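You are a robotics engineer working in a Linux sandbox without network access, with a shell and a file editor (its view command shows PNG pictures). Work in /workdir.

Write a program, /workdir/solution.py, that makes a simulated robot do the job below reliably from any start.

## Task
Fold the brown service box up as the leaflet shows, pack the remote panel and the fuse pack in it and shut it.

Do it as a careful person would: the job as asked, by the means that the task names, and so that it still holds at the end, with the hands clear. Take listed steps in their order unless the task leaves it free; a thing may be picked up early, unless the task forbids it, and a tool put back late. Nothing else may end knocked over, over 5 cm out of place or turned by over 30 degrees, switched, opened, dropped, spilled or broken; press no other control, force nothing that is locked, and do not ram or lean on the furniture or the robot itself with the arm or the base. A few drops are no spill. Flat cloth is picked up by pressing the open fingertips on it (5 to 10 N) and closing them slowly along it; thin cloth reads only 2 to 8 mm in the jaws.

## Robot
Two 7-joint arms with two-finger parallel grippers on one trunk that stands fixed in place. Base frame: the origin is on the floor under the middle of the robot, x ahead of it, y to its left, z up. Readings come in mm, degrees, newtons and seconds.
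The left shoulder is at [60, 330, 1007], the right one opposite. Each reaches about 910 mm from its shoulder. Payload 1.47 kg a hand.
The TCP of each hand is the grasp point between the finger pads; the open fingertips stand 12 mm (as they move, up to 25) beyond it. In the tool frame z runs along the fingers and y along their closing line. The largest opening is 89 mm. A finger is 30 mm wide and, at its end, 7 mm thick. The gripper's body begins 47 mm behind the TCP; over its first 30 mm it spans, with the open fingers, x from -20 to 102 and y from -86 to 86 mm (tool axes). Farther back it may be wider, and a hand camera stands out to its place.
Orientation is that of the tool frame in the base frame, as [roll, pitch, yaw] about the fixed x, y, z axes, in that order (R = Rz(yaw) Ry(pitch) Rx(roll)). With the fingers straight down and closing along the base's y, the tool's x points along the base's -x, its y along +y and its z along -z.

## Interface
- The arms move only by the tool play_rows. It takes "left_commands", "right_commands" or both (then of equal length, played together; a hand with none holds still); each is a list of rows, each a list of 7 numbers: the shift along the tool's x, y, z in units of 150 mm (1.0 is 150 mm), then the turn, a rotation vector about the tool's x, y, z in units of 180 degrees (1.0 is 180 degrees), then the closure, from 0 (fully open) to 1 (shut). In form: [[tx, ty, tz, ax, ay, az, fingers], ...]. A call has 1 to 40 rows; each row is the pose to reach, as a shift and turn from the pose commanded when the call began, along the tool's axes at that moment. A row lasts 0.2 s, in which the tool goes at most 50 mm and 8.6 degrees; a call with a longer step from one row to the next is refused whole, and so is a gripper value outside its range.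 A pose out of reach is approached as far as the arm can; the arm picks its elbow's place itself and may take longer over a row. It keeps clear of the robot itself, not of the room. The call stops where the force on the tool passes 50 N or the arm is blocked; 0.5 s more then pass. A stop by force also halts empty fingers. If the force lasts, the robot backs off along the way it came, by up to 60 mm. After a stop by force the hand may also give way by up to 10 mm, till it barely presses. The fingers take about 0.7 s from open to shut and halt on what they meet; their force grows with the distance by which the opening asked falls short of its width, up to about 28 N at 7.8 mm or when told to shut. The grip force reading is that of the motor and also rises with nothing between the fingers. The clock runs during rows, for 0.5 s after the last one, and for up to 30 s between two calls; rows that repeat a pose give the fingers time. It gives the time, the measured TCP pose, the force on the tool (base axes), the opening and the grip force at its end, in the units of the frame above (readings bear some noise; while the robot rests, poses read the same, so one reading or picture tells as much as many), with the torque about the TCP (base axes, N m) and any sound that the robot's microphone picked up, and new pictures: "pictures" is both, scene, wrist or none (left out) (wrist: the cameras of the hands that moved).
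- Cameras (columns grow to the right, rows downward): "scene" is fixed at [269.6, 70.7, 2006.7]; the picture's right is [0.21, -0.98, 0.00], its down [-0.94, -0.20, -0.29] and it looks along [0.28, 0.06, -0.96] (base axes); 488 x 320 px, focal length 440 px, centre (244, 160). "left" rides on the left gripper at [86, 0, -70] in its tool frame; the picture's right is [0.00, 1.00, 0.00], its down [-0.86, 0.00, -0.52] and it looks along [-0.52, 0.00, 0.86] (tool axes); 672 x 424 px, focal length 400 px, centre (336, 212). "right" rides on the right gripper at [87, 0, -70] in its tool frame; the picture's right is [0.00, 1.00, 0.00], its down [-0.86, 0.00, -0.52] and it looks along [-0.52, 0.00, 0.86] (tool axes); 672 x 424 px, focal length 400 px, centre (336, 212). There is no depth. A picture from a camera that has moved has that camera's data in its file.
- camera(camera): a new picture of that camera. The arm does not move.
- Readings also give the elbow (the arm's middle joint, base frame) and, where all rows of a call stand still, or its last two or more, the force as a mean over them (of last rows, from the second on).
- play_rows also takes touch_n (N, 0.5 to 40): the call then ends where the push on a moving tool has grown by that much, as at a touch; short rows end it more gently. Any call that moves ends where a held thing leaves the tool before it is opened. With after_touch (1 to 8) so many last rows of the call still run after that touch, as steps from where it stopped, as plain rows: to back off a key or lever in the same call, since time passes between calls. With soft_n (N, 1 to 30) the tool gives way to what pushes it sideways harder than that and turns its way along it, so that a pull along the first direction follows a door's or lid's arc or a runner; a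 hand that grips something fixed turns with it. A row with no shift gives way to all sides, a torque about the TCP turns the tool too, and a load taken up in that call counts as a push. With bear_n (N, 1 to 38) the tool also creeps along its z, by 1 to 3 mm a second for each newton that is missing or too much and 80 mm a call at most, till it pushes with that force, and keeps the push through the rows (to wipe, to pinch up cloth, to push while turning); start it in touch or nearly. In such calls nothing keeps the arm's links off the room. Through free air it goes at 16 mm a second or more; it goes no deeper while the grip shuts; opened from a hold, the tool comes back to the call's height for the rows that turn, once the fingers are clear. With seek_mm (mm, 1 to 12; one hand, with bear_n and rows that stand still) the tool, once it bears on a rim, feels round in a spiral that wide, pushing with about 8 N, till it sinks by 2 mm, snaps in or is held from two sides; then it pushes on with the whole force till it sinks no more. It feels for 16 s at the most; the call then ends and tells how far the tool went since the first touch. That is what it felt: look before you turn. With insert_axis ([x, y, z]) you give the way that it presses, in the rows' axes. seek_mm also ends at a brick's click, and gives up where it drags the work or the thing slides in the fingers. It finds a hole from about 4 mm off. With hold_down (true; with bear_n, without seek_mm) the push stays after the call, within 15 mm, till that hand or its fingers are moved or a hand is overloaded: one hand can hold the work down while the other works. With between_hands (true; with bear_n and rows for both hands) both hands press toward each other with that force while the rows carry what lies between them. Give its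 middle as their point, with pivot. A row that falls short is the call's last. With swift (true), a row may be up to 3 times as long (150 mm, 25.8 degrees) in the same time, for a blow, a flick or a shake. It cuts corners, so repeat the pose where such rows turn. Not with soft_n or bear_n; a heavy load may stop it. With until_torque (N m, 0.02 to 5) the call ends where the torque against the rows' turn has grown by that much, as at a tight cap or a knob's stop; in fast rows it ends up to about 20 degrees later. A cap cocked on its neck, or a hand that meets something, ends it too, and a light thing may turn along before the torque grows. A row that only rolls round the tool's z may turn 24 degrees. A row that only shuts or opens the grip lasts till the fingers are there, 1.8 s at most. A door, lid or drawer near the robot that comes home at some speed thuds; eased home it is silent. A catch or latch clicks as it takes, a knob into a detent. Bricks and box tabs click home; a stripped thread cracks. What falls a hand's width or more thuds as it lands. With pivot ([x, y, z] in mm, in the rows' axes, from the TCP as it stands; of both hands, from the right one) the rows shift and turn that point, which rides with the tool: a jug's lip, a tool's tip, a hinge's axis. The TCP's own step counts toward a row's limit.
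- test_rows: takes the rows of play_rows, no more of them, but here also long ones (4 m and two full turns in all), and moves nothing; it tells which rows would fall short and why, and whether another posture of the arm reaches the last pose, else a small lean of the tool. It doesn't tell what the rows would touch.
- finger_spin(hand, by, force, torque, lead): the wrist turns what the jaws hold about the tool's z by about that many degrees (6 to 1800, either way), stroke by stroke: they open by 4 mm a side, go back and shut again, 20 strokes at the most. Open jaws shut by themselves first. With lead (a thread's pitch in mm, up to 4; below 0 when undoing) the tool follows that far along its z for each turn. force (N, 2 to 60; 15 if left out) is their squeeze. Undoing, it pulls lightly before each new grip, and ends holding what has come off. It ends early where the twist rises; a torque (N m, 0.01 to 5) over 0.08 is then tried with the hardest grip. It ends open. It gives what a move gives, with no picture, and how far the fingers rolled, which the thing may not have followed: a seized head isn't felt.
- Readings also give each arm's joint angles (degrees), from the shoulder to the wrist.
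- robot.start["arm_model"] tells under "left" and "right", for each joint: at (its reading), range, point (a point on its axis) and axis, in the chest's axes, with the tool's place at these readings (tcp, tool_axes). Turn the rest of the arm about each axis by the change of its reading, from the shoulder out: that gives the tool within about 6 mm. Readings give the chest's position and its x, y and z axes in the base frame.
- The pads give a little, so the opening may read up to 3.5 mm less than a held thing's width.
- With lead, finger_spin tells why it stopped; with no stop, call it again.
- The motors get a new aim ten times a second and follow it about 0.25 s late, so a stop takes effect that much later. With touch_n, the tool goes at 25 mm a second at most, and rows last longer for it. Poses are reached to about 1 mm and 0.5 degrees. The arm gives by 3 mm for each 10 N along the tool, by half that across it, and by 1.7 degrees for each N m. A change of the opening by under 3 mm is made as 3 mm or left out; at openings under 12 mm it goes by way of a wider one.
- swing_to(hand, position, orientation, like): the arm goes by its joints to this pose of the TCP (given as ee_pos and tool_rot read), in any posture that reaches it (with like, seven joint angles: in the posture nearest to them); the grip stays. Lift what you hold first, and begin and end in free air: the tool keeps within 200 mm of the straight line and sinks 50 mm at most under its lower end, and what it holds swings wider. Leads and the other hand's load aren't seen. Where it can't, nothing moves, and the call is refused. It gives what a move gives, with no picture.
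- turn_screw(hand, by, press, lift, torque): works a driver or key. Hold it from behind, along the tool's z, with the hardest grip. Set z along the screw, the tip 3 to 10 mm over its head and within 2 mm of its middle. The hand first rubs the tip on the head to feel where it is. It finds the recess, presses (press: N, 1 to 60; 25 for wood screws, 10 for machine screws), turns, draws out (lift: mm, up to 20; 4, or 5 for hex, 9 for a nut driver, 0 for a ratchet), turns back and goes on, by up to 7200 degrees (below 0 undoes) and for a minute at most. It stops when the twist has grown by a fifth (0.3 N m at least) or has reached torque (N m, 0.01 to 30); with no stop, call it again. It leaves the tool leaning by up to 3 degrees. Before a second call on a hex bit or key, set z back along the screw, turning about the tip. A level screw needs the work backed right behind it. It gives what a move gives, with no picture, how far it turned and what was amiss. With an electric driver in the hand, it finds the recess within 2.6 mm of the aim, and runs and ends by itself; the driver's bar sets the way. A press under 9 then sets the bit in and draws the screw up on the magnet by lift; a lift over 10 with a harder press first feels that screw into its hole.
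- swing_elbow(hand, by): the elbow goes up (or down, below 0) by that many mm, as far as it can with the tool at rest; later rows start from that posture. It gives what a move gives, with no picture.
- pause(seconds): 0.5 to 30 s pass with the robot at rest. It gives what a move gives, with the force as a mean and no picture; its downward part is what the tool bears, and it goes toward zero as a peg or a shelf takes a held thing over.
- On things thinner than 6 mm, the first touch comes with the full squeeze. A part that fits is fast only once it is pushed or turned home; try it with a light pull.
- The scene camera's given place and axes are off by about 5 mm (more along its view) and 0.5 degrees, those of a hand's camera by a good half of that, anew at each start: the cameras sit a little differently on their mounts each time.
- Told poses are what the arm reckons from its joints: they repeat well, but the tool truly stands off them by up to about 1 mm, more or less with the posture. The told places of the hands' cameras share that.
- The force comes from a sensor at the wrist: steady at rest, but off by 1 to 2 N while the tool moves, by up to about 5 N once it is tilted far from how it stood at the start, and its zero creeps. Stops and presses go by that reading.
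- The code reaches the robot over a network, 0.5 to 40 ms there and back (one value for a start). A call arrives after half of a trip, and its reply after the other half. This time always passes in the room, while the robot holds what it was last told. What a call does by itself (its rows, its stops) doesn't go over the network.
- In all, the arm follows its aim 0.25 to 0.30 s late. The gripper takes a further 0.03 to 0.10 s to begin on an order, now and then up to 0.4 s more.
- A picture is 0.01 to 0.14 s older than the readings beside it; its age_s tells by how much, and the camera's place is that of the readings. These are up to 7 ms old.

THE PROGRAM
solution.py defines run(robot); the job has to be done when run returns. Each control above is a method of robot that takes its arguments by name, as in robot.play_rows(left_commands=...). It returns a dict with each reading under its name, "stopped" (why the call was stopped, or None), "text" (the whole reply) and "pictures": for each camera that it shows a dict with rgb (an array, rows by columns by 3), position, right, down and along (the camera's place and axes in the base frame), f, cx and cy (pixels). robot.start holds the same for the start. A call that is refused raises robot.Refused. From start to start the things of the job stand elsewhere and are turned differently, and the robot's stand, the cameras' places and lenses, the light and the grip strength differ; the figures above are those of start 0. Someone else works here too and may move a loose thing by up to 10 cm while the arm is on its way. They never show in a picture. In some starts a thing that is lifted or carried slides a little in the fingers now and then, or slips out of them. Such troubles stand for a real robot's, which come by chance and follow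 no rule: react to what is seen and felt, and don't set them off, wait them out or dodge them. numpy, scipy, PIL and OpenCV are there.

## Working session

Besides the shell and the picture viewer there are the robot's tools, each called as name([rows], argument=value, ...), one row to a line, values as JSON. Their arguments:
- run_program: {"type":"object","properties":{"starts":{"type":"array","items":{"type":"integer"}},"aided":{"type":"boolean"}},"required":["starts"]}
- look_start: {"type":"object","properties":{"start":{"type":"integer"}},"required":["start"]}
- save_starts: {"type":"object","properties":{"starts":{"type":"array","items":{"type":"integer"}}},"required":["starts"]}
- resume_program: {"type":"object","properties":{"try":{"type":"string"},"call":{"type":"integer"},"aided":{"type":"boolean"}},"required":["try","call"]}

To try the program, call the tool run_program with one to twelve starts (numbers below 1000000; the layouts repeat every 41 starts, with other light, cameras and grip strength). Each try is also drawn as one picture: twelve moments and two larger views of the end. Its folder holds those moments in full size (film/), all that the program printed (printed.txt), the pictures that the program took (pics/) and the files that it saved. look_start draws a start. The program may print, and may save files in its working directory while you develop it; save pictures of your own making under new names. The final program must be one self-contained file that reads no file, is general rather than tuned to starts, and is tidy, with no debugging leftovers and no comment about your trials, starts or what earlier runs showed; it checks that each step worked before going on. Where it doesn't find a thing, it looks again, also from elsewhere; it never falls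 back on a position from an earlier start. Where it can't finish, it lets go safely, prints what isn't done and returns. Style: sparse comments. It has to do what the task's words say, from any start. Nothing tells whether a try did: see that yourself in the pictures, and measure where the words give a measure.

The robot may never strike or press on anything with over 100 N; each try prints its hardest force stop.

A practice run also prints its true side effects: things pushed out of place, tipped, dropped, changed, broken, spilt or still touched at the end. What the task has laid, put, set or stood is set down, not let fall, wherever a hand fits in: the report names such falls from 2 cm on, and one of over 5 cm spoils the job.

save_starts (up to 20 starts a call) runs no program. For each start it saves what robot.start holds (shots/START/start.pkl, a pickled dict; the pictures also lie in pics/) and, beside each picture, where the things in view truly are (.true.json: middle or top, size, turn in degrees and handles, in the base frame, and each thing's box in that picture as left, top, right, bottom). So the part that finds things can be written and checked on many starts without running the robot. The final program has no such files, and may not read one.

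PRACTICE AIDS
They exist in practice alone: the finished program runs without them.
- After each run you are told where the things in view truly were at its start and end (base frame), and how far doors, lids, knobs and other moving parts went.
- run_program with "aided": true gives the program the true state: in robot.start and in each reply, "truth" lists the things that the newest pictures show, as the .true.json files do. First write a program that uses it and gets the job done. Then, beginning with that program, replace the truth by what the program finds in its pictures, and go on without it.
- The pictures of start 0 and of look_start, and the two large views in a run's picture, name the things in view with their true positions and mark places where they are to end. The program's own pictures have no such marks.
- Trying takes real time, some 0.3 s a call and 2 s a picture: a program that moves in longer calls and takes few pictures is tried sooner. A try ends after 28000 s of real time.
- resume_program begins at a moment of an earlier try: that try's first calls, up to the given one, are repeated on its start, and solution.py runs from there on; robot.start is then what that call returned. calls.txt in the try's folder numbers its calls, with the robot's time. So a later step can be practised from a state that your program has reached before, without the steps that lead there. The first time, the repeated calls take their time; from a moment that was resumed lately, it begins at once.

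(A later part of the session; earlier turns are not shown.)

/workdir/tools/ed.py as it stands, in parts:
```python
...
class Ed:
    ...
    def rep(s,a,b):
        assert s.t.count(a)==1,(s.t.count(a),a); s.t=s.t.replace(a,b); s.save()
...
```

```bash
cd /workdir && sed -n 296,515p src/job.py
```

```text
    def hold_at(self, hand, pose, newtons):
        self.arms.go(hand, lifted(pose, 100), lifted(pose, 20), lifted(pose, 8), pose)
        self.arms.press(hand, newtons)

    def hold(self, hand, x, y, newtons=16, **slant):
        self.hold_at(hand, self.finger(hand, (x, y, CARD + 1), **slant), newtons)

    def let_go(self, *hands):
        self.arms.move({h: [self.arms.shifted(h, UP * z) for z in (8, 20, 90)] for h in hands})

    def on_side(self, hand, frame, gap=0.0, **slant):
        """The pose with upright jaws astride a side that stands."""
        angles, R = self.bench.box.angles, self.slant(hand, 15, **slant)
        s, angle = (-1, angles["near side"]) if angles["near side"] > 40 else (1, angles["far side"])
        return frame.tip((s * (81.5 + 33 * cos(angle)), 5, 20), R[:, 2], R[:, 0], gap)

    def take(self, hand, grip):
        ajar = grip._replace(gap=44)
        self.arms.go(hand, lifted(ajar, 120), lifted(ajar, 40))
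        self.arms.go(hand, ajar, *[grip] * 4, speed=15)

    def release(self, hand, grip):
        ajar = grip._replace(gap=36)
        self.arms.go(hand, grip, *[ajar] * 4, lifted(ajar, 120), speed=20)

    def drag(self, goal):
        hand, box = self.bench.front_hand, self.bench.box
        self.take(hand, self.on_side(hand, box.frame))
        self.arms.go(hand, self.on_side(hand, goal), speed=15)
        self.release(hand, self.on_side(hand, goal))
        self.bench.box = Box(goal, box.angles)
        self.bench.look()

    def prop(self, x, y):
        """The lid hand tips the box up by a side, so that a finger of the other gets under its front end."""
        hand, holder, frame = self.bench.front_hand, self.bench.lid_hand, self.bench.box.frame
        taken = self.on_side(holder, frame, camera=-1)
        self.take(holder, taken)
        shift = 33 * cos(self.bench.box.angles["near side"]), 0, (self.arms.measured(holder).p - taken.p)[2]
        grip = taken._replace(p=taken.p + frame.vector(shift))
        pivot, R = frame.point((0, 323, 0)), turn(np.cross(UP, frame.M[:, 1]) * 38 / (323 - y))
        under = [self.finger(hand, (x, y + dy, z), UP, 55) for dy, z in ((-28, 110), (-28, 40), (-20, 26), (10, 26))]
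        self.arms.move({holder: [grip, Pose(pivot + R @ (grip.p - pivot), R @ grip.R, 0)], hand: under[:3]}, speed=25)
        self.arms.go(hand, under[3], speed=10)
        return taken, grip

    def square_up(self):
        bench = self.bench
        for _ in range(4):
            if bench.at_workplace(bench.box.frame, 1.3 if bench.zone in (ROCKING, OVERHANGING) else 1.7):
                return
            if bench.box.angles["far side"] > 40:
                self.drag(bench.workplace(bench.box.frame))
            else:
                bench.rest("right")
                Shifter(bench).to_edge()
        raise Failed("the box does not stay in its place")

    def fold(self, zone, action, wanted):
        """Repeats an action until the cameras show each crease between its two angles."""
        self.bench.zone = zone
        for _ in range(4):
            self.square_up()
            try:
                action()
                trouble = None
            except Failed as failure:
                trouble = str(failure)
                self.arms.withdraw()
            self.bench.box = self.bench.box.folded({name: np.mean(span) for name, span in wanted.items()})
            self.bench.look(*wanted)
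            angles = self.bench.box.angles
            wrong = [f"the {name} stands at {angles[name]:.0f} degrees"
                     for name, (low, high) in wanted.items() if not low <= angles[name] <= high]
            if not wrong and not trouble:
                return
        raise Failed(trouble or ", ".join(wrong))

    def turn_in(self, hand, name, y, angle):
        """Bends a side or a wing inwards. If it still lies flat, the pad has to be under its edge already."""
        x, edge = PANELS[name].hinge[0], np.abs(PANELS[name].outline[:, 0]).max()
        s, width, start = np.sign(x), edge - abs(x), self.bench.box.angles[name]
        above = self.pad(hand, x + s * 12, y + 45 * self.bench.own_end(hand), 100)
        if start > 22:
            self.arms.go(hand, above, *[self.pad(hand, x + s * (width * cos(start) + 14), y, z) for z in (60, 8)],
                         speed=30)
        arc = [self.pad(hand, x + s * (width - 9) * cos(a), y, 1.4 + (width - 9) * sin(a))
               for a in np.linspace(max(14, start - 20), angle, 13)]
        self.arms.go(hand, *arc, arc[-1], speed=15)
        self.arms.go(hand, *arc[::-1][:6], above, speed=15)

    def far_side(self):
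        """Pressing the overhang down rocks the far edge up."""
        hand, holder = self.bench.front_hand, self.bench.lid_hand
        if self.bench.box.angles["far side"] <= 22:
            depth = self.bench.edge.local(self.bench.box.frame.point((0, 40, 0)))[0]
            drop = 33 * (110 - depth) / (131 + depth) - 2
            rock = [self.finger(holder, (-110, 40, z), lean=3) for z in (70, 10, 3, 0, -drop / 2, -drop)]
            self.arms.move({holder: rock, hand: [self.pad(hand, 148, -38, z) for z in (70, 20, 6)]})
            self.arms.go(hand, self.pad(hand, 121, -38, 6), speed=10)
            self.arms.go(holder, *rock[::-1])
        self.hold(holder, 20, 35, 18)
        self.turn_in(hand, "far side", -38, 134)
        self.let_go(holder)

    def near_side(self):
        hand, holder = self.bench.front_hand, self.bench.lid_hand
        self.hold(holder, -12, 35, 18)
        if self.bench.box.angles["near side"] <= 22:
            self.arms.go(hand, *[self.pad(hand, *point) for point in (
                (-60, -85, 100), (-120, -38, 45), (-148, -38, 10), (-148, -38, -17), (-127, -38, -17))], speed=30)
        self.turn_in(hand, "near side", -38, 134)
        self.let_go(holder)

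    def ears(self, end):
        """The inner finger sweeps the ear round, then the jaws nip it against the side, which so stays up."""
        hand, holder = (self.bench.lid_hand, self.bench.front_hand)[::end]
        frame, R = self.bench.box.frame, self.slant(hand, 10)
        self.hold(holder, 0, -112 * end, 10)
        sweep = [(128, 116, 100, 60), (128, 116, 14, 60), (96, 116, 26, 60), (66, 110, 30, 60), (54, 80, 32, 60),
                 (56, 52, 32, 50), (62, 50, 32, 26), *[(66, 50, 32, 19)] * (9 if end > 0 else 2)]
        leave = [(54, 60, 32, 56), (54, 84, 36, 60), (54, 90, 100, 60)]
        for s in (1, -1):
            for way, speed in ((sweep[:2], 35), (sweep[2:], 10), (leave, 15)):
                self.arms.go(hand, *[frame.tip((s * (x + gap / 2), end * y, z), R[:, 2], R[:, 0], gap)
                                     for x, y, z, gap in way], speed=speed)
        self.let_go(holder)

    def raise_front(self):
        hand, holder = self.bench.front_hand, self.bench.lid_hand
        taken, grip = self.prop(-50, -186)
        arc = [self.finger(hand, (-50, -81.5 - 90 * cos(a), 90 * sin(a)), (0, sin(a), cos(a)), 52)
               for a in range(30, 91, 15)]
        self.arms.go(holder, lifted(grip, -2), speed=8)
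        self.arms.go(hand, *arc, arc[-1], speed=15)
        self.arms.go(hand, *arc[::-1], *[self.finger(hand, (-50, -205, z), UP, 52) for z in (50, 110)], speed=25)
        self.release(holder, taken)

    def on_ears(self, x, y, z, tilt=0):
        return self.bench.box.frame.tip((x, y, z), (-tan(tilt), 0, -1), (0, 1, 0), JAW)

    def stand_sides(self):
        """One finger on each back ear, the far one first, pulls the sides upright and holds the box."""
        hand = self.bench.lid_hand
        way = [self.on_ears(*stage) for stage in ((10, 88, 130, 11), (10, 88, 76, 11), (8, 88, 64, 11),
                                                  (-6, 87, 57, 11), (-8, 86, 53, 6), (-4, 85, 49), (0, 82, 43))]
        self.arms.go(hand, *way[:2])
        self.arms.go(hand, *way[2:], speed=5)
        self.arms.press(hand, 9)

    def roll_front(self):
        hand, holder, box = self.bench.front_hand, self.bench.lid_hand, self.bench.box

        def pushing(wall, top, inner, lean, gap):
            bent = box.folded({"front wall": wall, "wall top": top, "inner wall": inner})
            point, push = bent.outside("inner wall", 0, -170)
            back = np.array([0, cos(lean), sin(lean)])
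            return self.astride(*(point - 7 * back * np.clip(0.5 + 2 * back @ push, 0, 1))[1:], lean, gap)

        if self.arms.clicks >= 2:
            return
        if box.angles["wall top"]:
            way = [self.astride(y + gap * cos(lean), 22 + gap * sin(lean), lean, gap) for y, lean, gap in (
                (-130, 45, JAW), (-86, 45, JAW), (-86, 45, 62), (-86, 30, 54), (-86, 16, 48))]
        else:
            way = [pushing(*stage) for stage in (
                (min(box.angles["front wall"] - 6, 40), 0, 0, 60, 0), (50, 0, 0, 58, 0), (65, 2, 2, 54, 0),
                (80, 4, 4, 48, 24), (90, 12, 8, 40, 52), (90, 30, 10, 32, 54), (90, 50, 10, 24, 54),
                (90, 70, 10, 20, 54), (90, 85, 15, 16, 52))]
        behind = way[0]._replace(p=way[0].p + box.frame.vector((0, -30, 0)))
        self.stand_sides()
        self.arms.go(hand, lifted(behind, 90), behind)
        self.arms.go(hand, *way, pushing(90, 90, 30, 14, 44), pushing(90, 90, 50, 10, 34),
                     pushing(90, 90, 64, 8, 26), self.astride(-53.5, 8, 4, 31), speed=8)
        self.bench.box = box.folded({"wall top": 53, "inner wall": 42})
        # Sides pulled past upright would get under the wall top and jam it.
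        self.arms.go(holder, *[self.on_ears(0, 79, 43)] * 2, speed=8)
        self.lock_tabs()
        self.bench.box = box.folded({"wall top": 84, "inner wall": 96})
        self.let_go(*HANDS)

    def lock_tabs(self):
        """Rocking nips ease the tabs over the base, a stroke down sets them in their slots, a press clicks them home."""
        hand = self.bench.front_hand
        for _ in range(8):
            width = np.clip(self.arms.width(hand), 14, 24)
            nip = [self.astride(max(width - 90, -73.5), 8, lean, width - 10) for lean in (-4, -4, -2, 0, 2, 2)]
            self.arms.go(hand, *[self.astride(width - 83, 8, -4, width + 5)] * 2, *nip)
            if self.arms.width(hand) < 11.5:
                break
        else:
            self.arms.go(hand, *[self.astride(-36, z, 0, 60) for z in (12, 12, 12, 120)], speed=15)
            raise Failed("the inner wall does not go down")
        self.arms.go(hand, *[self.astride(-75 + lean / 3, z, lean, 6.5) for z, lean in (
            (8, 0), (8, 0), (8, 0), (8, 0), (4, -2), (2, -5), (1, -2), (0, 2), (-2, -2), (-2, -5), (-2, 0), (5, 0))])
        self.arms.go(hand, *[self.astride(-66, z, 0, 24) for z in (6, 6, 6, 6, 66)], speed=15)
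        self.arms.go(hand, *[self.astride(-76, z, 0) for z in (66, 66, 66, 51)], speed=5)
        for newtons in (12, 22, 32):
            self.arms.press(hand, newtons)
            if self.arms.clicks >= 2:
                return
        raise Failed("the tabs did not click into their slots")

    def raise_back(self):
        """Pins the back wall down and tips the tray up against it; lifting the lid might bend the wrong crease."""
        hand, holder = self.bench.front_hand, self.bench.lid_hand
        if self.bench.box.angles["back wall"] < 20:
            self.prop(0, -83)
            self.release(holder, self.arms.shifted(holder, DOWN * 4))
            self.hold(holder, 0, 114, 14, lean=60)
            arc = [self.finger(hand, (0, 81.5 - 150 * cos(a), 150 * sin(a)), (0, sin(a), cos(a)), 52)
                   for a in np.linspace(18, 88, 8)]
            self.arms.go(hand, *arc, arc[-1], speed=20)
            self.arms.go(hand, *arc[:0:-1], *[self.finger(hand, (0, -90, z), UP, 52) for z in (80, 205)], speed=25)
            self.arms.go(holder, *[self.finger(holder, (0, y, z), lean=60) for y, z in (
                (114, 10), (150, 90), (230, 200))], speed=20)
        self.lay_open()

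    def lay_open(self):
        """Lays the lid out again, so that the table can back the next folds."""
```

```bash
cd /workdir && cat src/core.py src/model.py
```

```text
"""Fold the service box as its leaflet shows, pack the remote panel and the fuse pack, shut it."""
import re
from collections import namedtuple
from contextlib import suppress
from functools import partial
from heapq import heappop, heappush
from itertools import count, product

import cv2
import numpy as np
from scipy.spatial.transform import Rotation

TABLE = 740.0
UP = np.array([0.0, 0.0, 1.0])
DOWN = -UP
HANDS = ("left", "right")
JAW = 89.0
CAMERA_AT = np.array([86.0, 0.0, -70.0])
CAMERA_TILT = 31.0
WRIST = (76.0, 246.0)
ARM = 638.0
TRUNK = 235.0

Pose = namedtuple("Pose", "p R gap")


class Failed(Exception):
    """A step did not work and could not be put right."""


def unit(v):
    v = np.asarray(v, float)
    return v / np.linalg.norm(v)


def sin(degrees):
    return np.sin(np.radians(degrees))


def cos(degrees):
    return np.cos(np.radians(degrees))


def tan(degrees):
    return np.tan(np.radians(degrees))


def wrap(degrees, period=360.0):
    return (degrees + period / 2) % period - period / 2


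def heading(v):
    return float(np.degrees(np.arctan2(v[1], v[0])))


def level(degrees):
    return np.array([cos(degrees), sin(degrees), 0.0])


def turn(rotvec):
    return Rotation.from_rotvec(rotvec).as_matrix()


def rotvec(R):
    return Rotation.from_matrix(R).as_rotvec()


def axes(z, x):
    """Tool axes with the fingers along z and the camera as nearly as possible towards x."""
    z = unit(z)
    x = unit(np.asarray(x, float) - z * np.dot(x, z))
    return np.column_stack([x, np.cross(z, x), z])


def tip_length(gap):
    return float(np.interp(gap, [0, 22, 44, 67, 89], [25.0, 25.0, 23.5, 19.5, 12.4]))


def lean_and_spin(R):
    axis = np.cross(DOWN, R[:, 2])
    size = np.linalg.norm(axis)
    lean = axis * np.arctan2(size, -R[2, 2]) / max(size, 1e-9)
    return lean, heading(turn(-lean) @ R[:, 0])


def between(a, b, t):
    """A pose on the way from a to b; the camera never swings through the robot's side, where the wrist ends."""
    (lean_a, spin_a), (lean_b, spin_b) = lean_and_spin(a.R), lean_and_spin(b.R)
    R = turn(lean_a + t * (lean_b - lean_a)) @ axes(DOWN, level(spin_a + t * (spin_b - spin_a)))
    return Pose(a.p + t * (b.p - a.p), R, a.gap + t * (b.gap - a.gap))


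def lifted(pose, height):
    return pose._replace(p=pose.p + UP * height)


def looking(place, target, spin):
    """The tool pose whose camera looks from a place at a target, with the top of its picture at a heading."""
    up, _, along = axes(np.subtract(target, place), level(spin)).T
    R = axes(sin(CAMERA_TILT) * up + cos(CAMERA_TILT) * along, up)
    return Pose(place - R @ CAMERA_AT, R, JAW)


class Frame:
    """A place on the table. With side -1 the y axis is mirrored."""

    def __init__(self, origin, yaw, side=1):
        self.origin = np.array([origin[0], origin[1], TABLE])
        self.yaw, self.side = yaw, side
        self.M = np.column_stack([level(yaw), side * level(yaw + 90), UP])

    def point(self, q):
        return self.origin + np.asarray(q, float) @ self.M.T

    def vector(self, v):
        return np.asarray(v, float) @ self.M.T

    def local(self, p):
        return (np.asarray(p, float) - self.origin) @ self.M

    def moved(self, shift, angle=0.0, about=(0, 0, 0)):
        """This frame, turned about one of its own points and then shifted in base axes."""
        turned = Frame((0, 0), self.yaw + angle, self.side)
        return Frame(self.point(about) + shift - turned.vector(about), turned.yaw, self.side)

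    def tip(self, q, z=DOWN, x=(1, 0, 0), gap=0.0):
        """The tool pose that puts the middle between the fingertips at q."""
        R = axes(self.vector(z), self.vector(x))
        return Pose(self.point(q) - R[:, 2] * tip_length(gap), R, gap)


class Chain:
    """An arm's joints, used to choose a posture with the elbow up and the wrist in mid range."""

    REST = np.radians([25, 5, 0, 110, 0, 70, 0])
    PULL = np.array([0.2, 0.3, 1.0, 0.2, 0.5, 0.2, 0.3])

    def __init__(self, model, chest):
        self.at = np.radians(model["at"])
        self.range = np.radians(model["range"])
        self.points = np.array(model["point"]) + chest
        self.axes = [unit(a) for a in model["axis"]]
        self.tcp = np.array(model["tcp"]) + chest
        self.tool = np.array(model["tool_axes"]).T
        self.shoulder = self.points[0]

    def forward(self, q):
        R, shift, joint_axes, joint_points = np.eye(3), np.zeros(3), [], []
        for axis, point, angle in zip(self.axes, self.points, q - self.at):
            joint_axes.append(R @ axis)
            joint_points.append(R @ point + shift)
            step = turn(axis * angle)
            shift = shift + R @ (point - step @ point)
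            R = R @ step
        return R @ self.tcp + shift, R @ self.tool, np.array(joint_axes), np.array(joint_points)

    def posture(self, pose):
        q = self.REST.copy()
        for i in range(80):
            p, R, joint_axes, joint_points = self.forward(q)
            error = np.r_[(pose.p - p) / 300, rotvec(pose.R @ R.T)]
            J = np.vstack([np.cross(joint_axes, p - joint_points).T / 300, joint_axes.T])
            inverse = J.T @ np.linalg.inv(J @ J.T + 1e-3 * np.eye(6))
            step = inverse @ error
            if i < 65:
                step += 0.5 * (np.eye(7) - inverse @ J) @ (self.PULL * (self.REST - q))
            step *= min(1.0, 0.3 / (np.abs(step).max() + 1e-9))
            q = np.clip(q + step, self.range[:, 0] + 0.05, self.range[:, 1] - 0.05)
        return np.degrees(q)


class Arms:
    """Moves the hands through poses in the base frame and keeps track of what was commanded."""

    def __init__(self, robot):
        self.robot = robot
        self.reply = robot.start
        self.clicks = 0
        chest = np.array(robot.start["chest position"])
        self.chain = {h: Chain(robot.start["arm_model"][h], chest) for h in HANDS}
        self.aim = {h: self.measured(h) for h in HANDS}

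    def measured(self, hand):
        R = Rotation.from_euler("xyz", self.reply[hand + "_tool_rot"], degrees=True).as_matrix()
        return Pose(np.array(self.reply[hand + "_ee_pos"]), R, self.width(hand))

    def width(self, hand):
        return float(np.clip(self.reply[hand + "_grip_width"], 0, JAW))

    def force(self, hand):
        return np.array(self.reply[hand + "_force"])

    def settle(self, hand):
        self.aim[hand] = self.measured(hand)._replace(gap=self.aim[hand].gap)

    def shifted(self, hand, by, gap=None):
        pose = self.aim[hand]
        return Pose(pose.p + by, pose.R, pose.gap if gap is None else gap)

    def steps(self, ways, speed):
        """Cuts the ways into rows; the hands reach their n-th poses together."""
        last = {h: self.aim[h] for h in ways}
        rows = {h: [] for h in ways}
        for i in range(max(map(len, ways.values()))):
            goal = {h: way[min(i, len(way) - 1)] for h, way in ways.items()}
            parts = 1
            for h in ways:
                (lean_a, spin_a), (lean_b, spin_b) = lean_and_spin(last[h].R), lean_and_spin(goal[h].R)
                angle = np.degrees(np.linalg.norm(lean_b - lean_a)) + abs(spin_b - spin_a)
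                parts = max(parts, np.linalg.norm(goal[h].p - last[h].p) / speed, angle / 8,
                            abs(goal[h].gap - last[h].gap) / 24)
            parts = int(np.ceil(parts - 1e-6))
            for h in ways:
                rows[h] += [between(last[h], goal[h], k / parts) for k in range(1, parts + 1)]
            last = goal
        return rows

    def play(self, rows, **options):
        commands = {}
        for h, poses in rows.items():
            p, R, _ = self.aim[h]
            commands[h + "_commands"] = [[*map(float, R.T @ (q.p - p) / 150), *map(float, rotvec(R.T @ q.R) / np.pi),
                                          float(np.clip(1 - q.gap / JAW, 0, 1))] for q in poses]
        self.reply = self.robot.play_rows(**commands, **options)
        self.clicks += self.reply["text"].count("click")
        for h, poses in rows.items():
            self.aim[h] = poses[-1]
            off = np.linalg.norm(self.measured(h).p - self.aim[h].p)
            twist = np.degrees(np.linalg.norm(rotvec(self.measured(h).R.T @ self.aim[h].R)))
            free = np.linalg.norm(self.force(h)) < 4 or f"{h} hand out of reach" in self.reply["text"]
            if self.reply["stopped"] or free and (off > 2 or twist > 2):
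                self.settle(h)
        return self.reply["stopped"]

    def move(self, ways, speed=40.0, loaded=False, **options):
        """Tells of a stop by touch or by a lost load. Card that springs from the jaws is no reason to stop."""
        rows = self.steps(ways, speed)
        first, total = 0, max(map(len, rows.values()))
        while first < total:
            stop = self.play({h: poses[first:first + 40] for h, poses in rows.items()}, **options)
            if not stop:
                first += 40
            elif "touch_n" in options or loaded and "left the tool" in stop:
                return stop
            elif "left the tool" in stop:
                row = re.search(r"stopped in row (\d+)", self.reply["text"])
                first = min(first + (int(row[1]) if row else 40), total) - 1
            else:
                raise Failed(stop)
        for h, way in ways.items():
            missed = np.linalg.norm(self.measured(h).p - way[-1].p) > 12 and way[-1].p[2] < TABLE + 120
            if missed and f"{h} hand out of reach" in self.reply["text"]:
                raise Failed(f"the {h} hand does not reach its work")
        return None

    def go(self, hand, *way, **options):
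        return self.move({hand: way}, **options)

    def reaches(self, hand, pose):
        x, y, z = (pose.p - self.chain[hand].shoulder) @ pose.R
        return pose.p[0] > TRUNK and np.hypot(np.hypot(x, y) - WRIST[0], z - WRIST[1]) < ARM

    def outward(self, hand, point):
        return level(heading(point - self.chain[hand].shoulder))

    def swing(self, hand, pose):
        orientation = Rotation.from_matrix(pose.R).as_euler("xyz", degrees=True)
        self.reply = self.robot.swing_to(hand=hand, position=pose.p.tolist(), orientation=orientation.tolist(),
                                         like=self.chain[hand].posture(pose).tolist())
        self.settle(hand)

    def straighten(self, hand):
        """In free air, brings an arm whose joints have wandered back to its easy posture."""
        if np.abs(self.chain[hand].posture(self.aim[hand]) - self.reply[hand + "_joint angles"]).max() > 40:
            with suppress(self.robot.Refused):
                self.swing(hand, self.aim[hand])

    def press(self, hand, newtons):
        """Bears down and keeps that push. The arm yields outwards under load, so it is aimed a little inwards."""
        pose = self.aim[hand]
        way = unit(DOWN - 0.25 * self.outward(hand, pose.p))
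        self.go(hand, *[pose] * 5, bear_n=newtons, hold_down=True, insert_axis=(pose.R.T @ way).tolist())
        self.aim[hand] = self.shifted(hand, self.measured(hand).p - pose.p + way * 0.5 * newtons)

    def withdraw(self):
        """Draws each hand that is near the table back along its fingers, then up."""
        for hand in HANDS:
            if self.aim[hand].p[2] < TABLE + 200:
                back = self.aim[hand].R[:, 2] * -50
                self.go(hand, self.shifted(hand, back), self.shifted(hand, back + UP * 110), speed=15)

    def give_up(self):
        """Sets down what is held and takes the hands clear."""
        for hand in HANDS:
            with suppress(Failed, self.robot.Refused):
                if self.width(hand) > max(self.aim[hand].gap + 2, 35):
                    self.go(hand, self.shifted(hand, DOWN * (self.aim[hand].p[2] - TABLE - 25)), touch_n=4)
                self.go(hand, *[self.shifted(hand, UP, min(self.width(hand) + 12, JAW))] * 4)
        with suppress(Failed, self.robot.Refused):
            self.withdraw()

    def picture(self, camera):
        return self.robot.camera(camera=camera)["pictures"][camera]
CARD = 2.8
BALANCE = np.array([0.0, 61.0, 0.0])
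GYRATION = 135.0
TRAY = ("front wall", "far side", "near side", "far front ear", "near front ear")

Panel = namedtuple("Panel", "parent hinge outward outline")


def lay_out_blank():
    """The flat blank about the middle of its base: x away from the robot, y towards the lid."""

    def panel(parent, hinge, outward, outline):
        return Panel(parent, np.r_[hinge, CARD / 2], np.r_[outward, 0.0], np.array(outline, float))

    def both(*half):
        return [*half, *[(-x, y) for x, y in reversed(half)]]

    panels = {
        "base": panel(None, (0, 0), (1, 0), both((81.5, -81.5), (81.5, 81.5))),
        "front wall": panel("base", (0, -81.5), (0, -1), both((83, -81.5), (83, -130.6))),
        "wall top": panel("front wall", (0, -130.6), (0, -1), both((79, -130.6), (79, -137.5))),
        "inner wall": panel("wall top", (0, -137.5), (0, -1), both(
            (79, -137.5), (76, -183.5), (61, -183.5), (61, -186.5), (29, -186.5), (29, -183.5))),
        "back wall": panel("base", (0, 81.5), (0, 1), both((82, 81.5), (82, 130.5))),
        "lid": panel("back wall", (0, 130.5), (0, 1), both((77.5, 130.5), (77.5, 283.4))),
        "flap": panel("lid", (0, 283.4), (0, 1), both((72, 283.4), (60, 323.5))),
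    }
    for name, s in (("far", 1), ("near", -1)):
        flip = np.array([s, 1])
        panels[name + " side"] = panel("base", (81.5 * s, 0), (s, 0), flip * [
            (81.5, -78.3), (131, -78.3), (131, 78.3), (81.5, 78.3)])
        panels[name + " front ear"] = panel(name + " side", (81.5 * s, -78.3), (0, -1), flip * [
            (84.5, -78.3), (84.5, -137.5), (120, -137.5), (129, -117), (129, -78.3)])
        panels[name + " back ear"] = panel(name + " side", (81.5 * s, 78.3), (0, 1), flip * [
            (84.5, 78.3), (84.5, 133.5), (119.5, 133.5), (129, 113), (129, 78.3)])
        panels[name + " wing"] = panel("lid", (77 * s, 220), (s, 0), flip * [
            (77, 137), (86, 139), (95, 145), (103, 154), (111, 166), (118, 180), (118, 260), (77, 276)])
    return panels


PANELS = lay_out_blank()


class Box:
    """Where the box stands and how far each crease is folded, in degrees."""

    def __init__(self, frame, angles=None):
        self.frame = frame
        self.angles = {**dict.fromkeys(PANELS, 0.0), **(angles or {})}

    def folded(self, angles):
        return Box(self.frame, {**self.angles, **angles})

    def placings(self):
        """For each panel the turn and shift that take it from the flat blank to its place in the box's frame."""
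        placings = {None: (np.eye(3), np.zeros(3))}
        for name, panel in PANELS.items():
            R, shift = placings[panel.parent]
            step = turn(np.cross(DOWN, panel.outward) * np.radians(self.angles[name]))
            placings[name] = R @ step, shift + R @ (panel.hinge - step @ panel.hinge)
        return placings

    def outside(self, name, x, y):
        """Where a point of the blank's underside now is, and the direction in which a push there folds its panel."""
        R, shift = self.placings()[name]
        return R @ (x, y, 0) + shift, R[:, 2]

    def rim(self):
        """Points along the edges of all panels, in the base frame."""
        placings, points = self.placings(), []
        for name, panel in PANELS.items():
            R, shift = placings[name]
            corners = np.pad(panel.outline, ((0, 0), (0, 1))) @ R.T + shift
            points += list(np.linspace(corners, np.roll(corners, 1, axis=0), 8))
        return self.frame.point(np.vstack(points))
```

```bash
cd /workdir && cat src/see.py; cat tools/build.py; cat tools/sum
```

```text
Item = namedtuple("Item", "name size")
ITEMS = REMOTE, FUSES = Item("remote panel", (96.0, 50.0, 22.0)), Item("fuse pack", (80.0, 46.0, 24.0))


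def disc(radius):
    return cv2.getStructuringElement(cv2.MORPH_ELLIPSE, (2 * radius + 1, 2 * radius + 1))


def grown(mask, radius):
    return cv2.dilate(mask.astype(np.uint8), disc(radius)) > 0


def opened(mask, radius):
    return cv2.morphologyEx(mask.astype(np.uint8), cv2.MORPH_OPEN, disc(radius)) > 0


def sample(image, pixels):
    pixels = np.clip(pixels, -9, 9999).astype(np.float32)
    return cv2.remap(image.astype(np.float32), pixels[..., 0], pixels[..., 1], cv2.INTER_LINEAR)


def painted(shape, polygons):
    mask = np.zeros(shape, np.uint8)
    for polygon in polygons:
        cv2.fillPoly(mask, [np.round(np.clip(polygon, -9999, 9999) * 8).astype(np.int32)], 1, shift=3)
    return mask > 0


def block(x, y, z):
    return np.array([(a, b, c) for a in x for b in y for c in z], float)


def hand_blocks(pose):
    """Boxes round the fingers, their links, the body, the camera and the wrist."""
    half, tip = pose.gap / 2, tip_length(pose.gap)
    blocks = [block((-19, 19), (s * (half - 4), s * (half + 18)), (tip - 45, tip + 4)) for s in (1, -1)]
    blocks += [block((-22, 22), (s * (half - 4), s * (half + 45)), (tip - 60, tip - 35)) for s in (1, -1)]
    blocks += [block((-40, 40), (-60 - half, 60 + half), (-150, -25)), block((30, 115), (-32, 32), (-130, -50)),
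               block((-65, 65), (-65, 65), (-300, -90))]
    return [pose.p + corners @ pose.R.T for corners in blocks]


class View:
    """A hand camera's picture. Its mount holds the shift and turn by which the camera sits off its told place."""

    def __init__(self, hand, picture, poses, mount):
        self.hand, self.mount = hand, mount
        self.told_place = np.array(picture["position"], float)
        self.told_axes = np.array([picture["right"], picture["down"], picture["along"]], float).T
        self.focal, self.centre = picture["f"], np.array([picture["cx"], picture["cy"]]) - 0.5
        self.rgb = cv2.GaussianBlur(picture["rgb"].astype(np.float32), (0, 0), 0.8)
        self.shape = self.rgb.shape[:2]
        self.light = self.rgb.max(axis=2)
        self.red, self.blue = (np.log((self.rgb[..., c] + 6) / (self.rgb[..., 1] + 6)) for c in (0, 2))
        blocks = [b for h, pose in poses.items() for b in hand_blocks(pose)[:4 if h == hand else None]]
        hulls = [cv2.convexHull(self.project(b).astype(np.float32))[:, 0] for b in blocks
                 if ((b - self.told_place) @ self.told_axes[:, 2]).max() > 20]
        self.seen = ~painted(self.shape, hulls)
        self.card = (self.red > -0.07) & (self.blue < -0.1) & (self.blue > -0.45) & (self.light > 45) & self.seen
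        self.table = (self.red < -0.2) & (self.light > 55) & self.seen

    def project(self, points):
        q = ((points - self.told_place) @ self.told_axes - self.mount[:3]) @ turn(np.radians(self.mount[3:]))
        return self.centre + self.focal * q[..., :2] / np.maximum(q[..., 2:], 10)

    def place(self):
        return self.told_place + self.told_axes @ self.mount[:3]

    def ground(self, pixels, z=TABLE):
        rays = np.concatenate([(pixels - self.centre) / self.focal, np.ones_like(pixels[..., :1])], axis=-1)
        rays = rays @ (self.told_axes @ turn(np.radians(self.mount[3:]))).T
        return self.place() + rays * (z - self.place()[2]) / np.minimum(rays[..., 2:], -0.05)

    def faces(self, box):
        """The corners of each panel's face that is turned towards the camera."""
        eye, placings, faces = box.frame.local(self.place()), box.placings(), []
        for name, panel in PANELS.items():
            R, shift = placings[name]
            corners = np.c_[panel.outline, np.full(len(panel.outline), CARD / 2)] @ R.T + shift
            faces.append(corners + R[:, 2] * CARD / 2 * np.tanh((eye - corners[0]) @ R[:, 2] / 10))
        pixels = self.project(box.frame.point(np.vstack(faces)))
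        return np.split(pixels, np.cumsum([len(face) for face in faces])[:-1])

    def outline(self, box):
        return painted(self.shape, self.faces(box))


class Plan:
    """A grid on the table top."""

    def __init__(self, cell):
        self.cell, self.corner = cell, np.array([150.0, -800.0])
        x, y = np.meshgrid(np.arange(150, 1050, cell), np.arange(-800, 900, cell))
        self.points = np.dstack([x, y, np.full(x.shape, TABLE)])

    def of(self, view, mask):
        return sample(mask, view.project(self.points)) > 0.5

    def at(self, values, points):
        return sample(values, (np.reshape(points, (1, -1, 3))[..., :2] - self.corner) / self.cell)[0]


def find_edge(views):
    """The table's front edge, as a frame whose x leads into the table."""
    plan, points = Plan(2), []
    for view in views:
        top = opened(plan.of(view, view.table), 4)
        floor = plan.of(view, view.seen & ~grown(view.card, 3) & ~view.table)
        for row, first in enumerate(top.argmax(axis=1)):
            if first > 12 and floor[row, first - 12:first - 1].all():
                points.append(plan.points[row, first, :2])
    points = np.reshape(points, (-1, 2))
    best = np.zeros(len(points), bool)
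    for yaw in np.arange(-25, 25, 0.25):
        depth = points @ level(yaw)[:2]
        near = np.abs(depth - depth[::5, None]) < 4
        best = max([best, *near], key=np.sum)
    if best.sum() < 40 or np.ptp(points[best, 1]) < 200:
        return None
    slope, x = np.polyfit(points[best, 1], points[best, 0], 1)
    rim = 5.0
    return Frame((x - rim, 0), -np.degrees(np.arctan(slope)))


def clearance(views, edge, box, ignore=0, assume_unseen=False):
    """A function that tells how far points on the table are from anything but the box and lines up to a width."""
    plan = Plan(4)
    free = ~np.any([plan.of(view, view.seen) for view in views], axis=0) & assume_unseen
    free |= edge.local(plan.points)[..., 0] < 16
    for view in views:
        free |= plan.of(view, view.table | grown(view.outline(box), 3))
    blocked = opened(~free, ignore // 8) if ignore else ~free
    distance = np.minimum(cv2.distanceTransform((~blocked).astype(np.uint8), cv2.DIST_L2, 5), 999) * plan.cell
    return lambda points: plan.at(distance, points)


def search_box(views, box, yaws):
    """The place anywhere on the table where the box's outline best matches the card in the pictures."""
    plan, reach, best = Plan(6), 75, (-np.inf, box.frame)
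    votes = [plan.of(v, v.card) * 2.0 - plan.of(v, v.seen) for v in views]
    for yaw in yaws:
        turned, score = Box(Frame(box.frame.origin, yaw, box.frame.side), box.angles), 0
        for view, vote in zip(views, votes):
            shadows = [(view.ground(face) - box.frame.origin)[:, :2] / plan.cell + reach for face in view.faces(turned)]
            shadow = painted((2 * reach + 1,) * 2, shadows)
            kernel = 1.5 * shadow - 0.5 * grown(shadow, 2)
            score = score + cv2.filter2D(vote.astype(np.float32), -1, kernel, borderType=cv2.BORDER_CONSTANT)
        if score.max() > best[0]:
            best = score.max(), Frame(plan.points.reshape(-1, 3)[score.argmax()], yaw, box.frame.side)
    return Box(best[1], box.angles)


def search_angle(views, box, name):
    def misfit(angle):
        trial = box.folded({name: angle})
        wrong = sum(np.count_nonzero((v.outline(trial) ^ v.card) & v.seen) for v in views)
        return wrong + 2 * abs(angle - box.angles[name])

    return box.folded({name: min(np.linspace(0, 93 if name == "lid" else 136, 18), key=misfit)})


class Border:
    """Points on the box's outline in one view, and where the card's border lies beside each of them."""

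    def __init__(self, view, box, reach):
        self.view = view
        faces = view.faces(box)
        starts = np.cumsum([0] + [len(face) for face in faces])
        corners, rows = np.vstack(faces), []
        for start, face in zip(starts, faces):
            for i in range(len(face)):
                j = (i + 1) % len(face)
                length = np.linalg.norm(face[j] - face[i])
                rows += [(start + i, start + j, t / length) for t in np.arange(4, length - 3, 5)]
        first, second, share = np.reshape(rows, (-1, 3)).T
        self.first, self.second, self.share = first.astype(int), second.astype(int), share[:, None]
        points = self.points(box)
        normals = (corners[self.second] - corners[self.first])[:, ::-1] * (1, -1)
        normals /= np.linalg.norm(normals, axis=1, keepdims=True)

        def across(image, steps):
            return sample(image, points[:, None] + np.asarray(steps)[..., None] * normals[:, None])

        covered = painted(view.shape, faces)
        normals[across(covered, [3])[:, 0] > 0.5] *= -1
        usable = (across(covered, [3, 6, 9]).max(axis=1) < 0.5) & (across(covered, [-3, -5]).min(axis=1) > 0.5)
        steps = np.arange(-reach - 3, reach + 4)
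        card = across(view.card, steps)
        ends = sum(card[:, k:k + 2 * reach + 2] * (1 if k < 3 else -1) for k in range(6)) > 2.2
        nearest = np.where(ends, np.abs(steps[2:-3] + 0.5), np.inf).argmin(axis=1)
        fine = steps[2:-3][nearest, None] + 0.5 + np.linspace(-3.5, 3.5, 15)
        colours = across(view.rgb, fine)
        contrast = colours[:, 0] - colours[:, -1]
        inside = np.einsum("nsc,nc->ns", colours - colours[:, -1:], contrast) / ((contrast ** 2).sum(1)[:, None] + 1)
        offset = fine[:, 0] - 0.25 + 0.5 * np.clip(3 * inside - 1, 0, 1).sum(axis=1)
        self.visible = usable & (across(view.seen, [-4, 0, 4]).min(axis=1) > 0.5)
        self.found = self.visible & ends.any(axis=1) & (across(view.seen, fine).min(axis=1) > 0.5)
        self.normals, self.targets = normals, points + offset[:, None] * normals

    def points(self, box):
        corners = np.vstack(self.view.faces(box))
        return corners[self.first] * (1 - self.share) + corners[self.second] * self.share

    def errors(self, box):
        return ((self.points(box) - self.targets) * self.normals).sum(axis=1)[self.found]


def fit_box(views, box, creases=(), calibrate=False):
    """Fits the box's outline to the pictures. Gives the box and the share of its outline that was found."""
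    mounts = list({v.hand: v.mount for v in views}.values()) if calibrate else []
    guess = np.r_[box.frame.origin[:2], box.frame.yaw, [box.angles[c] for c in creases], np.zeros(6 * len(mounts))]
    spread = np.r_[50, 50, 20, [8] * len(creases), [1, 1, 1, 0.15, 0.15, 0.15] * len(mounts)]
    values = np.concatenate([guess[:3 + len(creases)], *mounts])

    def build(values):
        for mount, row in zip(mounts, values[3 + len(creases):].reshape(-1, 6)):
            mount[:] = row
        return Box(Frame(values[:2], values[2], box.frame.side), {**box.angles, **dict(zip(creases, values[3:]))})

    def errors(values):
        trial = build(values)
        return np.concatenate([border.errors(trial) for border in borders])

    for reach in (24, 16, 10, 6, 4, 3):
        borders = [Border(view, build(values), reach) for view in views]
        error = errors(values)
        slopes = np.column_stack([(errors(values + step) - error) / 0.05 for step in 0.05 * np.eye(len(values))])
        change = np.zeros(len(values))
        for _ in range(5):
            weighted = slopes.T / (1 + ((error + slopes @ change) * 4 / reach) ** 2)
            change = np.linalg.solve(weighted @ slopes + np.diag(spread ** -2.0),
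                                     (guess - values) / spread ** 2 - weighted @ error)
        values = values + change
    matched = np.count_nonzero(np.abs(errors(values)) < 2.5)
    return build(values), matched / max(sum(border.visible.sum() for border in borders), 80)


def match_face(view, item, blob):
    """Fits the remote's face, a pale screen and a red button on a dark ground, round a red blob."""
    x, y = np.meshgrid(np.arange(-29, 45, 1.5), np.arange(-21.75, 22, 1.5))
    face = np.dstack([x, y, np.full(x.shape, item.size[2])])
    inside = np.minimum(16.3 - np.abs(x - 23), 17.7 - np.abs(y)), 8 - np.hypot(x + 14.5, y)
    pattern = np.column_stack([np.clip(depth / 3 + 0.5, 0, 1).ravel() for depth in inside])
    pattern -= pattern.mean(axis=0)
    solver = np.linalg.pinv(pattern)

    def errors(values):
        colours = sample(view.rgb, view.project(Frame(values, values[2]).point(face))).reshape(-1, 3)
        colours -= colours.mean(axis=0)
        shades = solver @ colours
        shades[0] = np.maximum(shades[0], 0)
        return (colours - pattern @ shades).ravel() / (np.linalg.norm(colours) + 1e-6)

    button = view.ground(blob, TABLE + item.size[2]).mean(axis=0)
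    guess = min((np.r_[(button + 14.5 * level(yaw))[:2], yaw] for yaw in range(0, 360, 10)),
                key=lambda values: np.linalg.norm(errors(values)))
    values = refine(errors, guess)
    return values, np.linalg.norm(errors(values)) / 0.62


def match_block(view, item, blob):
    """Fits the outline of a block of the item's size to a blob."""
    length, width, height = item.size
    corners = block((-length / 2, length / 2), (-width / 2, width / 2), (0, height))
    directions = np.array([level(a)[:2] for a in range(0, 360, 10)]).T
    extent = (blob @ directions).max(axis=0)
    centre, _, yaw = cv2.minAreaRect(view.ground(blob, TABLE + height / 2)[:, :2].astype(np.float32))
    scale = np.linalg.norm(np.r_[centre, TABLE] - view.place()) / view.focal

    def errors(values):
        gaps = scale * ((view.project(Frame(values, values[2]).point(corners)) @ directions).max(axis=0) - extent)
        return 2 * np.arcsinh((gaps - np.clip(gaps.mean(), -2, 2)) / 2)

    values = min((refine(errors, np.r_[centre, yaw + extra]) for extra in (0, 90)),
                 key=lambda values: np.linalg.norm(errors(values)))
    return values, np.abs(errors(values)).mean() / 2.6


def refine(errors, values):
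    for _ in range(10):
        slopes = np.column_stack([errors(values + step) - errors(values - step) for step in np.eye(len(values)) / 2])
        values = values - np.clip(np.linalg.lstsq(slopes, errors(values), rcond=None)[0], -5, 5)
    return values


def find_item(views, item, edge):
    """The item's frame, x along its length, from the view that shows it best."""
    found = []
    for view, tint in product(views, (0.45, 0.3, 0.18)):
        if item is REMOTE:
            mask, match = (view.red + np.minimum(view.blue, 0) > tint), match_face
        else:
            mask, match = (view.blue + np.maximum(view.red, 0) < -tint) & (np.abs(view.red - 0.15) < 0.3), match_block
        mask = opened(mask & (view.light > 45) & view.seen, 1)
        _, labels = cv2.connectedComponents(grown(mask, 2).astype(np.uint8))
        hidden = grown(np.pad(~view.seen[1:-1, 1:-1], 1, constant_values=True), 2)
        for label in np.flatnonzero(np.bincount(labels[mask]) > 30):
            blob = mask & (labels == label)
            if not (blob & hidden).any():
                values, misfit = match(view, item, np.argwhere(blob)[:, ::-1].astype(float))
                frame = Frame(values, values[2])
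                if misfit < 1 and edge.local(frame.origin)[0] > -40:
                    found.append(((misfit + 0.3) * np.linalg.norm(frame.origin - view.place()), frame))
    return min(found, key=lambda pair: pair[0])[1] if found else None
import sys,json,glob,os
# build.py final | dev LAST | dev LAST RUNPREFIX FIRST | exp FILE RUNPREFIX STATE CALL
src="\n\n".join(open(f'/workdir/src/{f}.py').read() for f in('core','model','see','job'))
if sys.argv[1]!='final':
    state,first,last=None,0,sys.argv[2]
    if len(sys.argv)>3:
        d=glob.glob(f'/workdir/runs/{sys.argv[3]}*')[0]; first=int(sys.argv[4]); state=json.load(open(f'{d}/state{first}.json'))
        if len(sys.argv)>5: state['n']=int(sys.argv[5])
        print('resume',d.split('/')[-1],state['n'])
    if sys.argv[1]=='exp':
        src+="\n"+open(sys.argv[2]).read()+f"\ndef plan_steps(b): return [('exp',lambda:experiment(b,b.arms))]*{first+1}\n"; last=first
    src+=open('/workdir/src/dev.py').read()+f"\nSTATE={state!r}\nFIRST={first}\nSNAP={os.environ.get('SNAP','dict()')}\nLAST={last}\n"
open('/workdir/solution.py','w').write(src); compile(src,'s','exec')
#!/usr/bin/env python3
# sum RUN: one line per try: steps that needed repeats, stops, failures
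import sys,glob,re
for d in sorted(glob.glob(f'/workdir/runs/{sys.argv[1]}*')):
    L=open(d+'/log.txt').read().split('\n'); out=[]; st={}
    for l in L:
        m=re.match(r'== (\d+)',l)
        if m: cur=st[int(m[1])]=[]
        else: cur.append(l)
    for k,ls in st.items():
        looks=[l for l in ls if 'LOOK' in l]; f=[]
        if k==3: f.append(f'{len(looks)-1}push')
        elif k in(1,15): f.append(f"{sum('carry' in l and 'TOUCH' in l or 'carry' in l and 'changed by' in l for l in ls)}set/{sum(' pick ' in l for l in ls)/3:.1f}pick")
        elif len(looks)>1: f.append(f'{len(looks)}looks')
        if any(' drag ' in l for l in ls): f.append('drag')
        if k==10: f.append(f"{sum('lock_tabs' in l for l in ls)-3}nip")
        for w in('passed its limit','out of reach','blocked','left the tool','thud','short'):
            if any(w in l for l in ls): f.append(w.upper())
        q=[float(re.search(r'q=([\d.]+)',l)[1]) for l in looks]
        if q and min(q)<.85 and k!=15: f.append(f'q{min(q)}')
        F=[max(abs(int(x)) for x in m.split()) for l in ls for m in re.findall(r'F\(([^)]*)\)',l)]
        if F and max(F)>27: f.append(f'F{max(F)}')
        if f: out.append(f"{k}:{','.join(f)}")
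    last=[l for l in L if 'LOOK' in l][-1:] or ['']
    print(d.split('/')[-1],' '.join(out),'| END' if 'END' in '\n'.join(L) else f'| FAIL@{k} '+[l for l in L if l][-1][-90:],' '.join(re.findall(r'(?:bw|lid|flap|Fw|Nw)=\S+',last[0])))
```

```bash
cd /workdir/tools && python3 - <<'E'
from ed import Ed
e=Ed('job')
e.rep("(0, -99, 11 if creased else 27)","(0, -99, 14.5 if creased else 27)")
e.rep('"lid": (-9, 9)}','"lid": (-9, 20)}')
E
cd .. && grep -n "14.5 if creased\|(-9, 20)" src/job.py; cat tools/ed.py; cat src/dev.py; python3 tools/build.py dev 16 054_start54 16
```

```text
571:            point = np.maximum(point + (0, away, 0), (0, -99, 14.5 if creased else 27))
768:        ("raise the back wall", fold(ANYWHERE, {"back wall": (7, 28), "lid": (-9, 20)}, folder.raise_back)),
import re
class Ed:
    def __init__(s,f): s.f=f'/workdir/src/{f}.py'; s.t=open(s.f).read()
    def rep(s,a,b):
        assert s.t.count(a)==1,(s.t.count(a),a); s.t=s.t.replace(a,b); s.save()
    def fn(s,name,new):
        m=list(re.finditer(r'^( *)def '+name+r'\(',s.t,re.M)); assert len(m)==1,(name,len(m)); m=m[0]
        e=re.compile(r'\n+(?= {0,%d}\S|\Z)'%len(m[1])).search(s.t,m.end())
        s.t=s.t[:m.start()]+new.strip('\n')+s.t[e.start():] if new else s.t[:m.start()]+s.t[e.end():]; s.save()
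    def save(s): open(s.f,'w').write(s.t)


import json, pickle, traceback, sys
LOG = open("log.txt", "w")
def log(*a):
    print(*a, file=LOG); LOG.flush()
def r0(v, n=0): return " ".join(f"{x:.{n}f}" for x in np.ravel(v))
SHORT = {"front wall": "fw", "wall top": "wt", "inner wall": "iw", "back wall": "bw", "lid": "lid", "flap": "flap", "far side": "Fs", "near side": "Ns",
         "far front ear": "Ffe", "near front ear": "Nfe", "far back ear": "Fbe", "near back ear": "Nbe", "far wing": "Fw", "near wing": "Nw"}
class Spy:
    def __init__(s, robot):
        s.r = robot; s.Refused = robot.Refused; s.n = STATE["n"] if STATE else 0; s.start = dict(robot.start); s.bench = None; s.truth = {}; s.shown = {}
        if STATE: s.start.update(arm_model=STATE["arm_model"], **{"chest position": STATE["chest"]})
        s.note(s.start)
    def note(s, rep):
        for t in rep.get("truth") or []: s.truth[t["name"].replace("brown service box ", "")] = t
    def angles(s):
        side = s.bench.box.frame.side if s.bench.box else 1
        out = {}
        for k, t in s.truth.items():
            if "now" in t:
                k = k.replace("right", "far" if side > 0 else "near").replace("left", "near" if side > 0 else "far").replace("lid ", "")
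                if k in SHORT: out[k] = t["now"]
        return out
    def __getattr__(s, name):
        def call(**kw):
            rep = getattr(s.r, name)(**kw); s.n += 1; s.note(rep)
            if name == "camera": return rep
            f = sys._getframe(1)
            while f.f_code.co_name in ("play", "move", "go", "press", "swing"): f = f.f_back
            line = f"{s.n} {f.f_code.co_name}"
            for h in HANDS:
                if h + "_commands" in kw or kw.get("hand") == h:
                    R = Rotation.from_euler("xyz", rep[h + "_tool_rot"], degrees=True).as_matrix(); w = rep[h + "_grip_width"]
                    p = np.array(rep[h + "_ee_pos"]) + R[:, 2] * tip_length(w)
                    line += f" {h[0]}({r0(s.bench.box.frame.local(p) if s.bench.box else p)}) g{w:.0f}"
                    if np.linalg.norm(rep[h + "_force"]) > 2.5: line += f" F({r0(rep[h + '_force'])})"
                    if rep[h + "_grip_force"] > 3 and w > 1: line += f" G{rep[h + '_grip_force']:.0f}"
                    q = rep[h + "_joint angles"]
                    if abs(q[2]) > 50 or abs(q[4]) > 120 or abs(q[6]) > 155: line += f" q({r0(q)})"
            for k, v in s.angles().items():
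                if abs(v - s.shown.get(k, 0)) > 1.5: line += f" {SHORT[k]}={v:.0f}"; s.shown[k] = v
            b = s.truth.get("brown service box")
            if b and abs(b["tilt"] - s.shown.get("tilt", 0)) >= 2: line += f" tilt={b['tilt']}"; s.shown["tilt"] = b["tilt"]
            extra = [l for l in rep["text"].split("\n") if not any(l.startswith(k) for k in ("time_s", "left_", "right_", "chest", "truth", "left joints", "right joints")) and l.strip()]
            extra = " | ".join(extra)
            if f.f_code.co_name != "views" or "q(" in line or "short" in extra or rep["stopped"]: log(line, extra[:400])
            return rep
        return call
def fr(f): return f and [f.origin.tolist(), float(f.yaw), f.side]
def dump(spy, b):
    return dict(n=spy.n, arm_model=spy.start["arm_model"], chest=spy.start["chest position"], edge=fr(b.edge), box=b.box and [fr(b.box.frame), {k: float(v) for k, v in b.box.angles.items()}],
                items={k.name: fr(v) for k, v in b.items.items()}, clicks=b.arms.clicks, zone=list(b.zone), mounts={h: m.tolist() for h, m in b.mounts.items()})
def run(robot):
    spy = Spy(robot); b = spy.bench = Bench(spy); spy.Refused = robot.Refused
    if STATE:
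        b.edge = Frame(*STATE["edge"]); b.box = Box(Frame(*STATE["box"][0]), STATE["box"][1])
        b.items = {i: Frame(*STATE["items"][i.name]) for i in ITEMS if i.name in STATE["items"]}
        b.arms.clicks = STATE.get("clicks", 0); b.zone = Zone(*STATE.get("zone", ANYWHERE))
        for h in HANDS: b.mounts[h][:] = STATE["mounts"][h]
    views0, locate0, looks = b.views, b.locate, []
    def views(poses):
        out = views0(poses)
        for i, v in enumerate(out): v.n = spy.n - len(out) + i + 1
        looks.append(dict(n=[(v.hand, v.n) for v in out], hands={h: tuple(b.arms.measured(h)) for h in HANDS}, state=dump(spy, b), truth=dict(spy.truth), angles=spy.angles()))
        return out
    def locate(vs, creases=()):
        ok = locate0(vs, creases); t = spy.truth.get("brown service box"); f = b.box.frame
        line = f"  LOOK {vs[0].n} {ok} q={fit_box(vs, b.box, creases)[1]:.2f} at {r0(f.origin[:2], 1)} {wrap(f.yaw):.1f}"
        if t: line += f" err {r0((f.origin - t['centre'])[:2], 1)} {wrap(f.yaw - t['yaw'], 180):.1f}"
        if creases or sys._getframe(1).f_code.co_name != "look": log(line, f"edge {b.edge.origin[0]:.0f}/{b.edge.yaw:.1f}" * (not creases), " ".join(f"{SHORT[c]}={b.box.angles[c]:.0f}" + (f"/{spy.angles().get(c, -99):.0f}" if t else "") for c in creases))
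        return ok
    b.views, b.locate = views, locate
    move0 = b.arms.move
    def move(ways, **k):
        f = sys._getframe(1)
        while f.f_code.co_name in ("move", "go"): f = f.f_back
        every, cams = SNAP.get(f.f_code.co_name, (0, ""))
        if not every or "touch_n" in k or "bear_n" in k: return move0(ways, **k)
        for i in range(0, max(map(len, ways.values())), every):
            r = move0({h: w[i:i + every] or w[-1:] for h, w in ways.items()}, **k); n = spy.n
            for c in cams.split(): cv2.imwrite(f"s{n}{c[0]}.jpg", b.arms.picture(c)["rgb"][:, :, ::-1])
            if r: return r
    b.arms.move = move
    try:
        for i, (name, step) in list(enumerate(plan_steps(b)))[FIRST:LAST + 1]:
            json.dump(dump(spy, b), open(f"state{i}.json", "w"), default=lambda a: a.tolist()); log(f"== {i} {name} (call {spy.n})")
            step()
        json.dump(dump(spy, b), open(f"state{i + 1}.json", "w"), default=lambda a: a.tolist()); log(f"== {i + 1} END (call {spy.n})")
        if LAST > 90 and spy.truth:
            for k in range(2): spy.pause(seconds=30)
            b.look()
    except Exception as e:
        log(traceback.format_exc()[-500:]); print("FAILED", name, e)
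    pickle.dump(looks, open("looks.pkl", "wb"))
resume 054_start54 277
```

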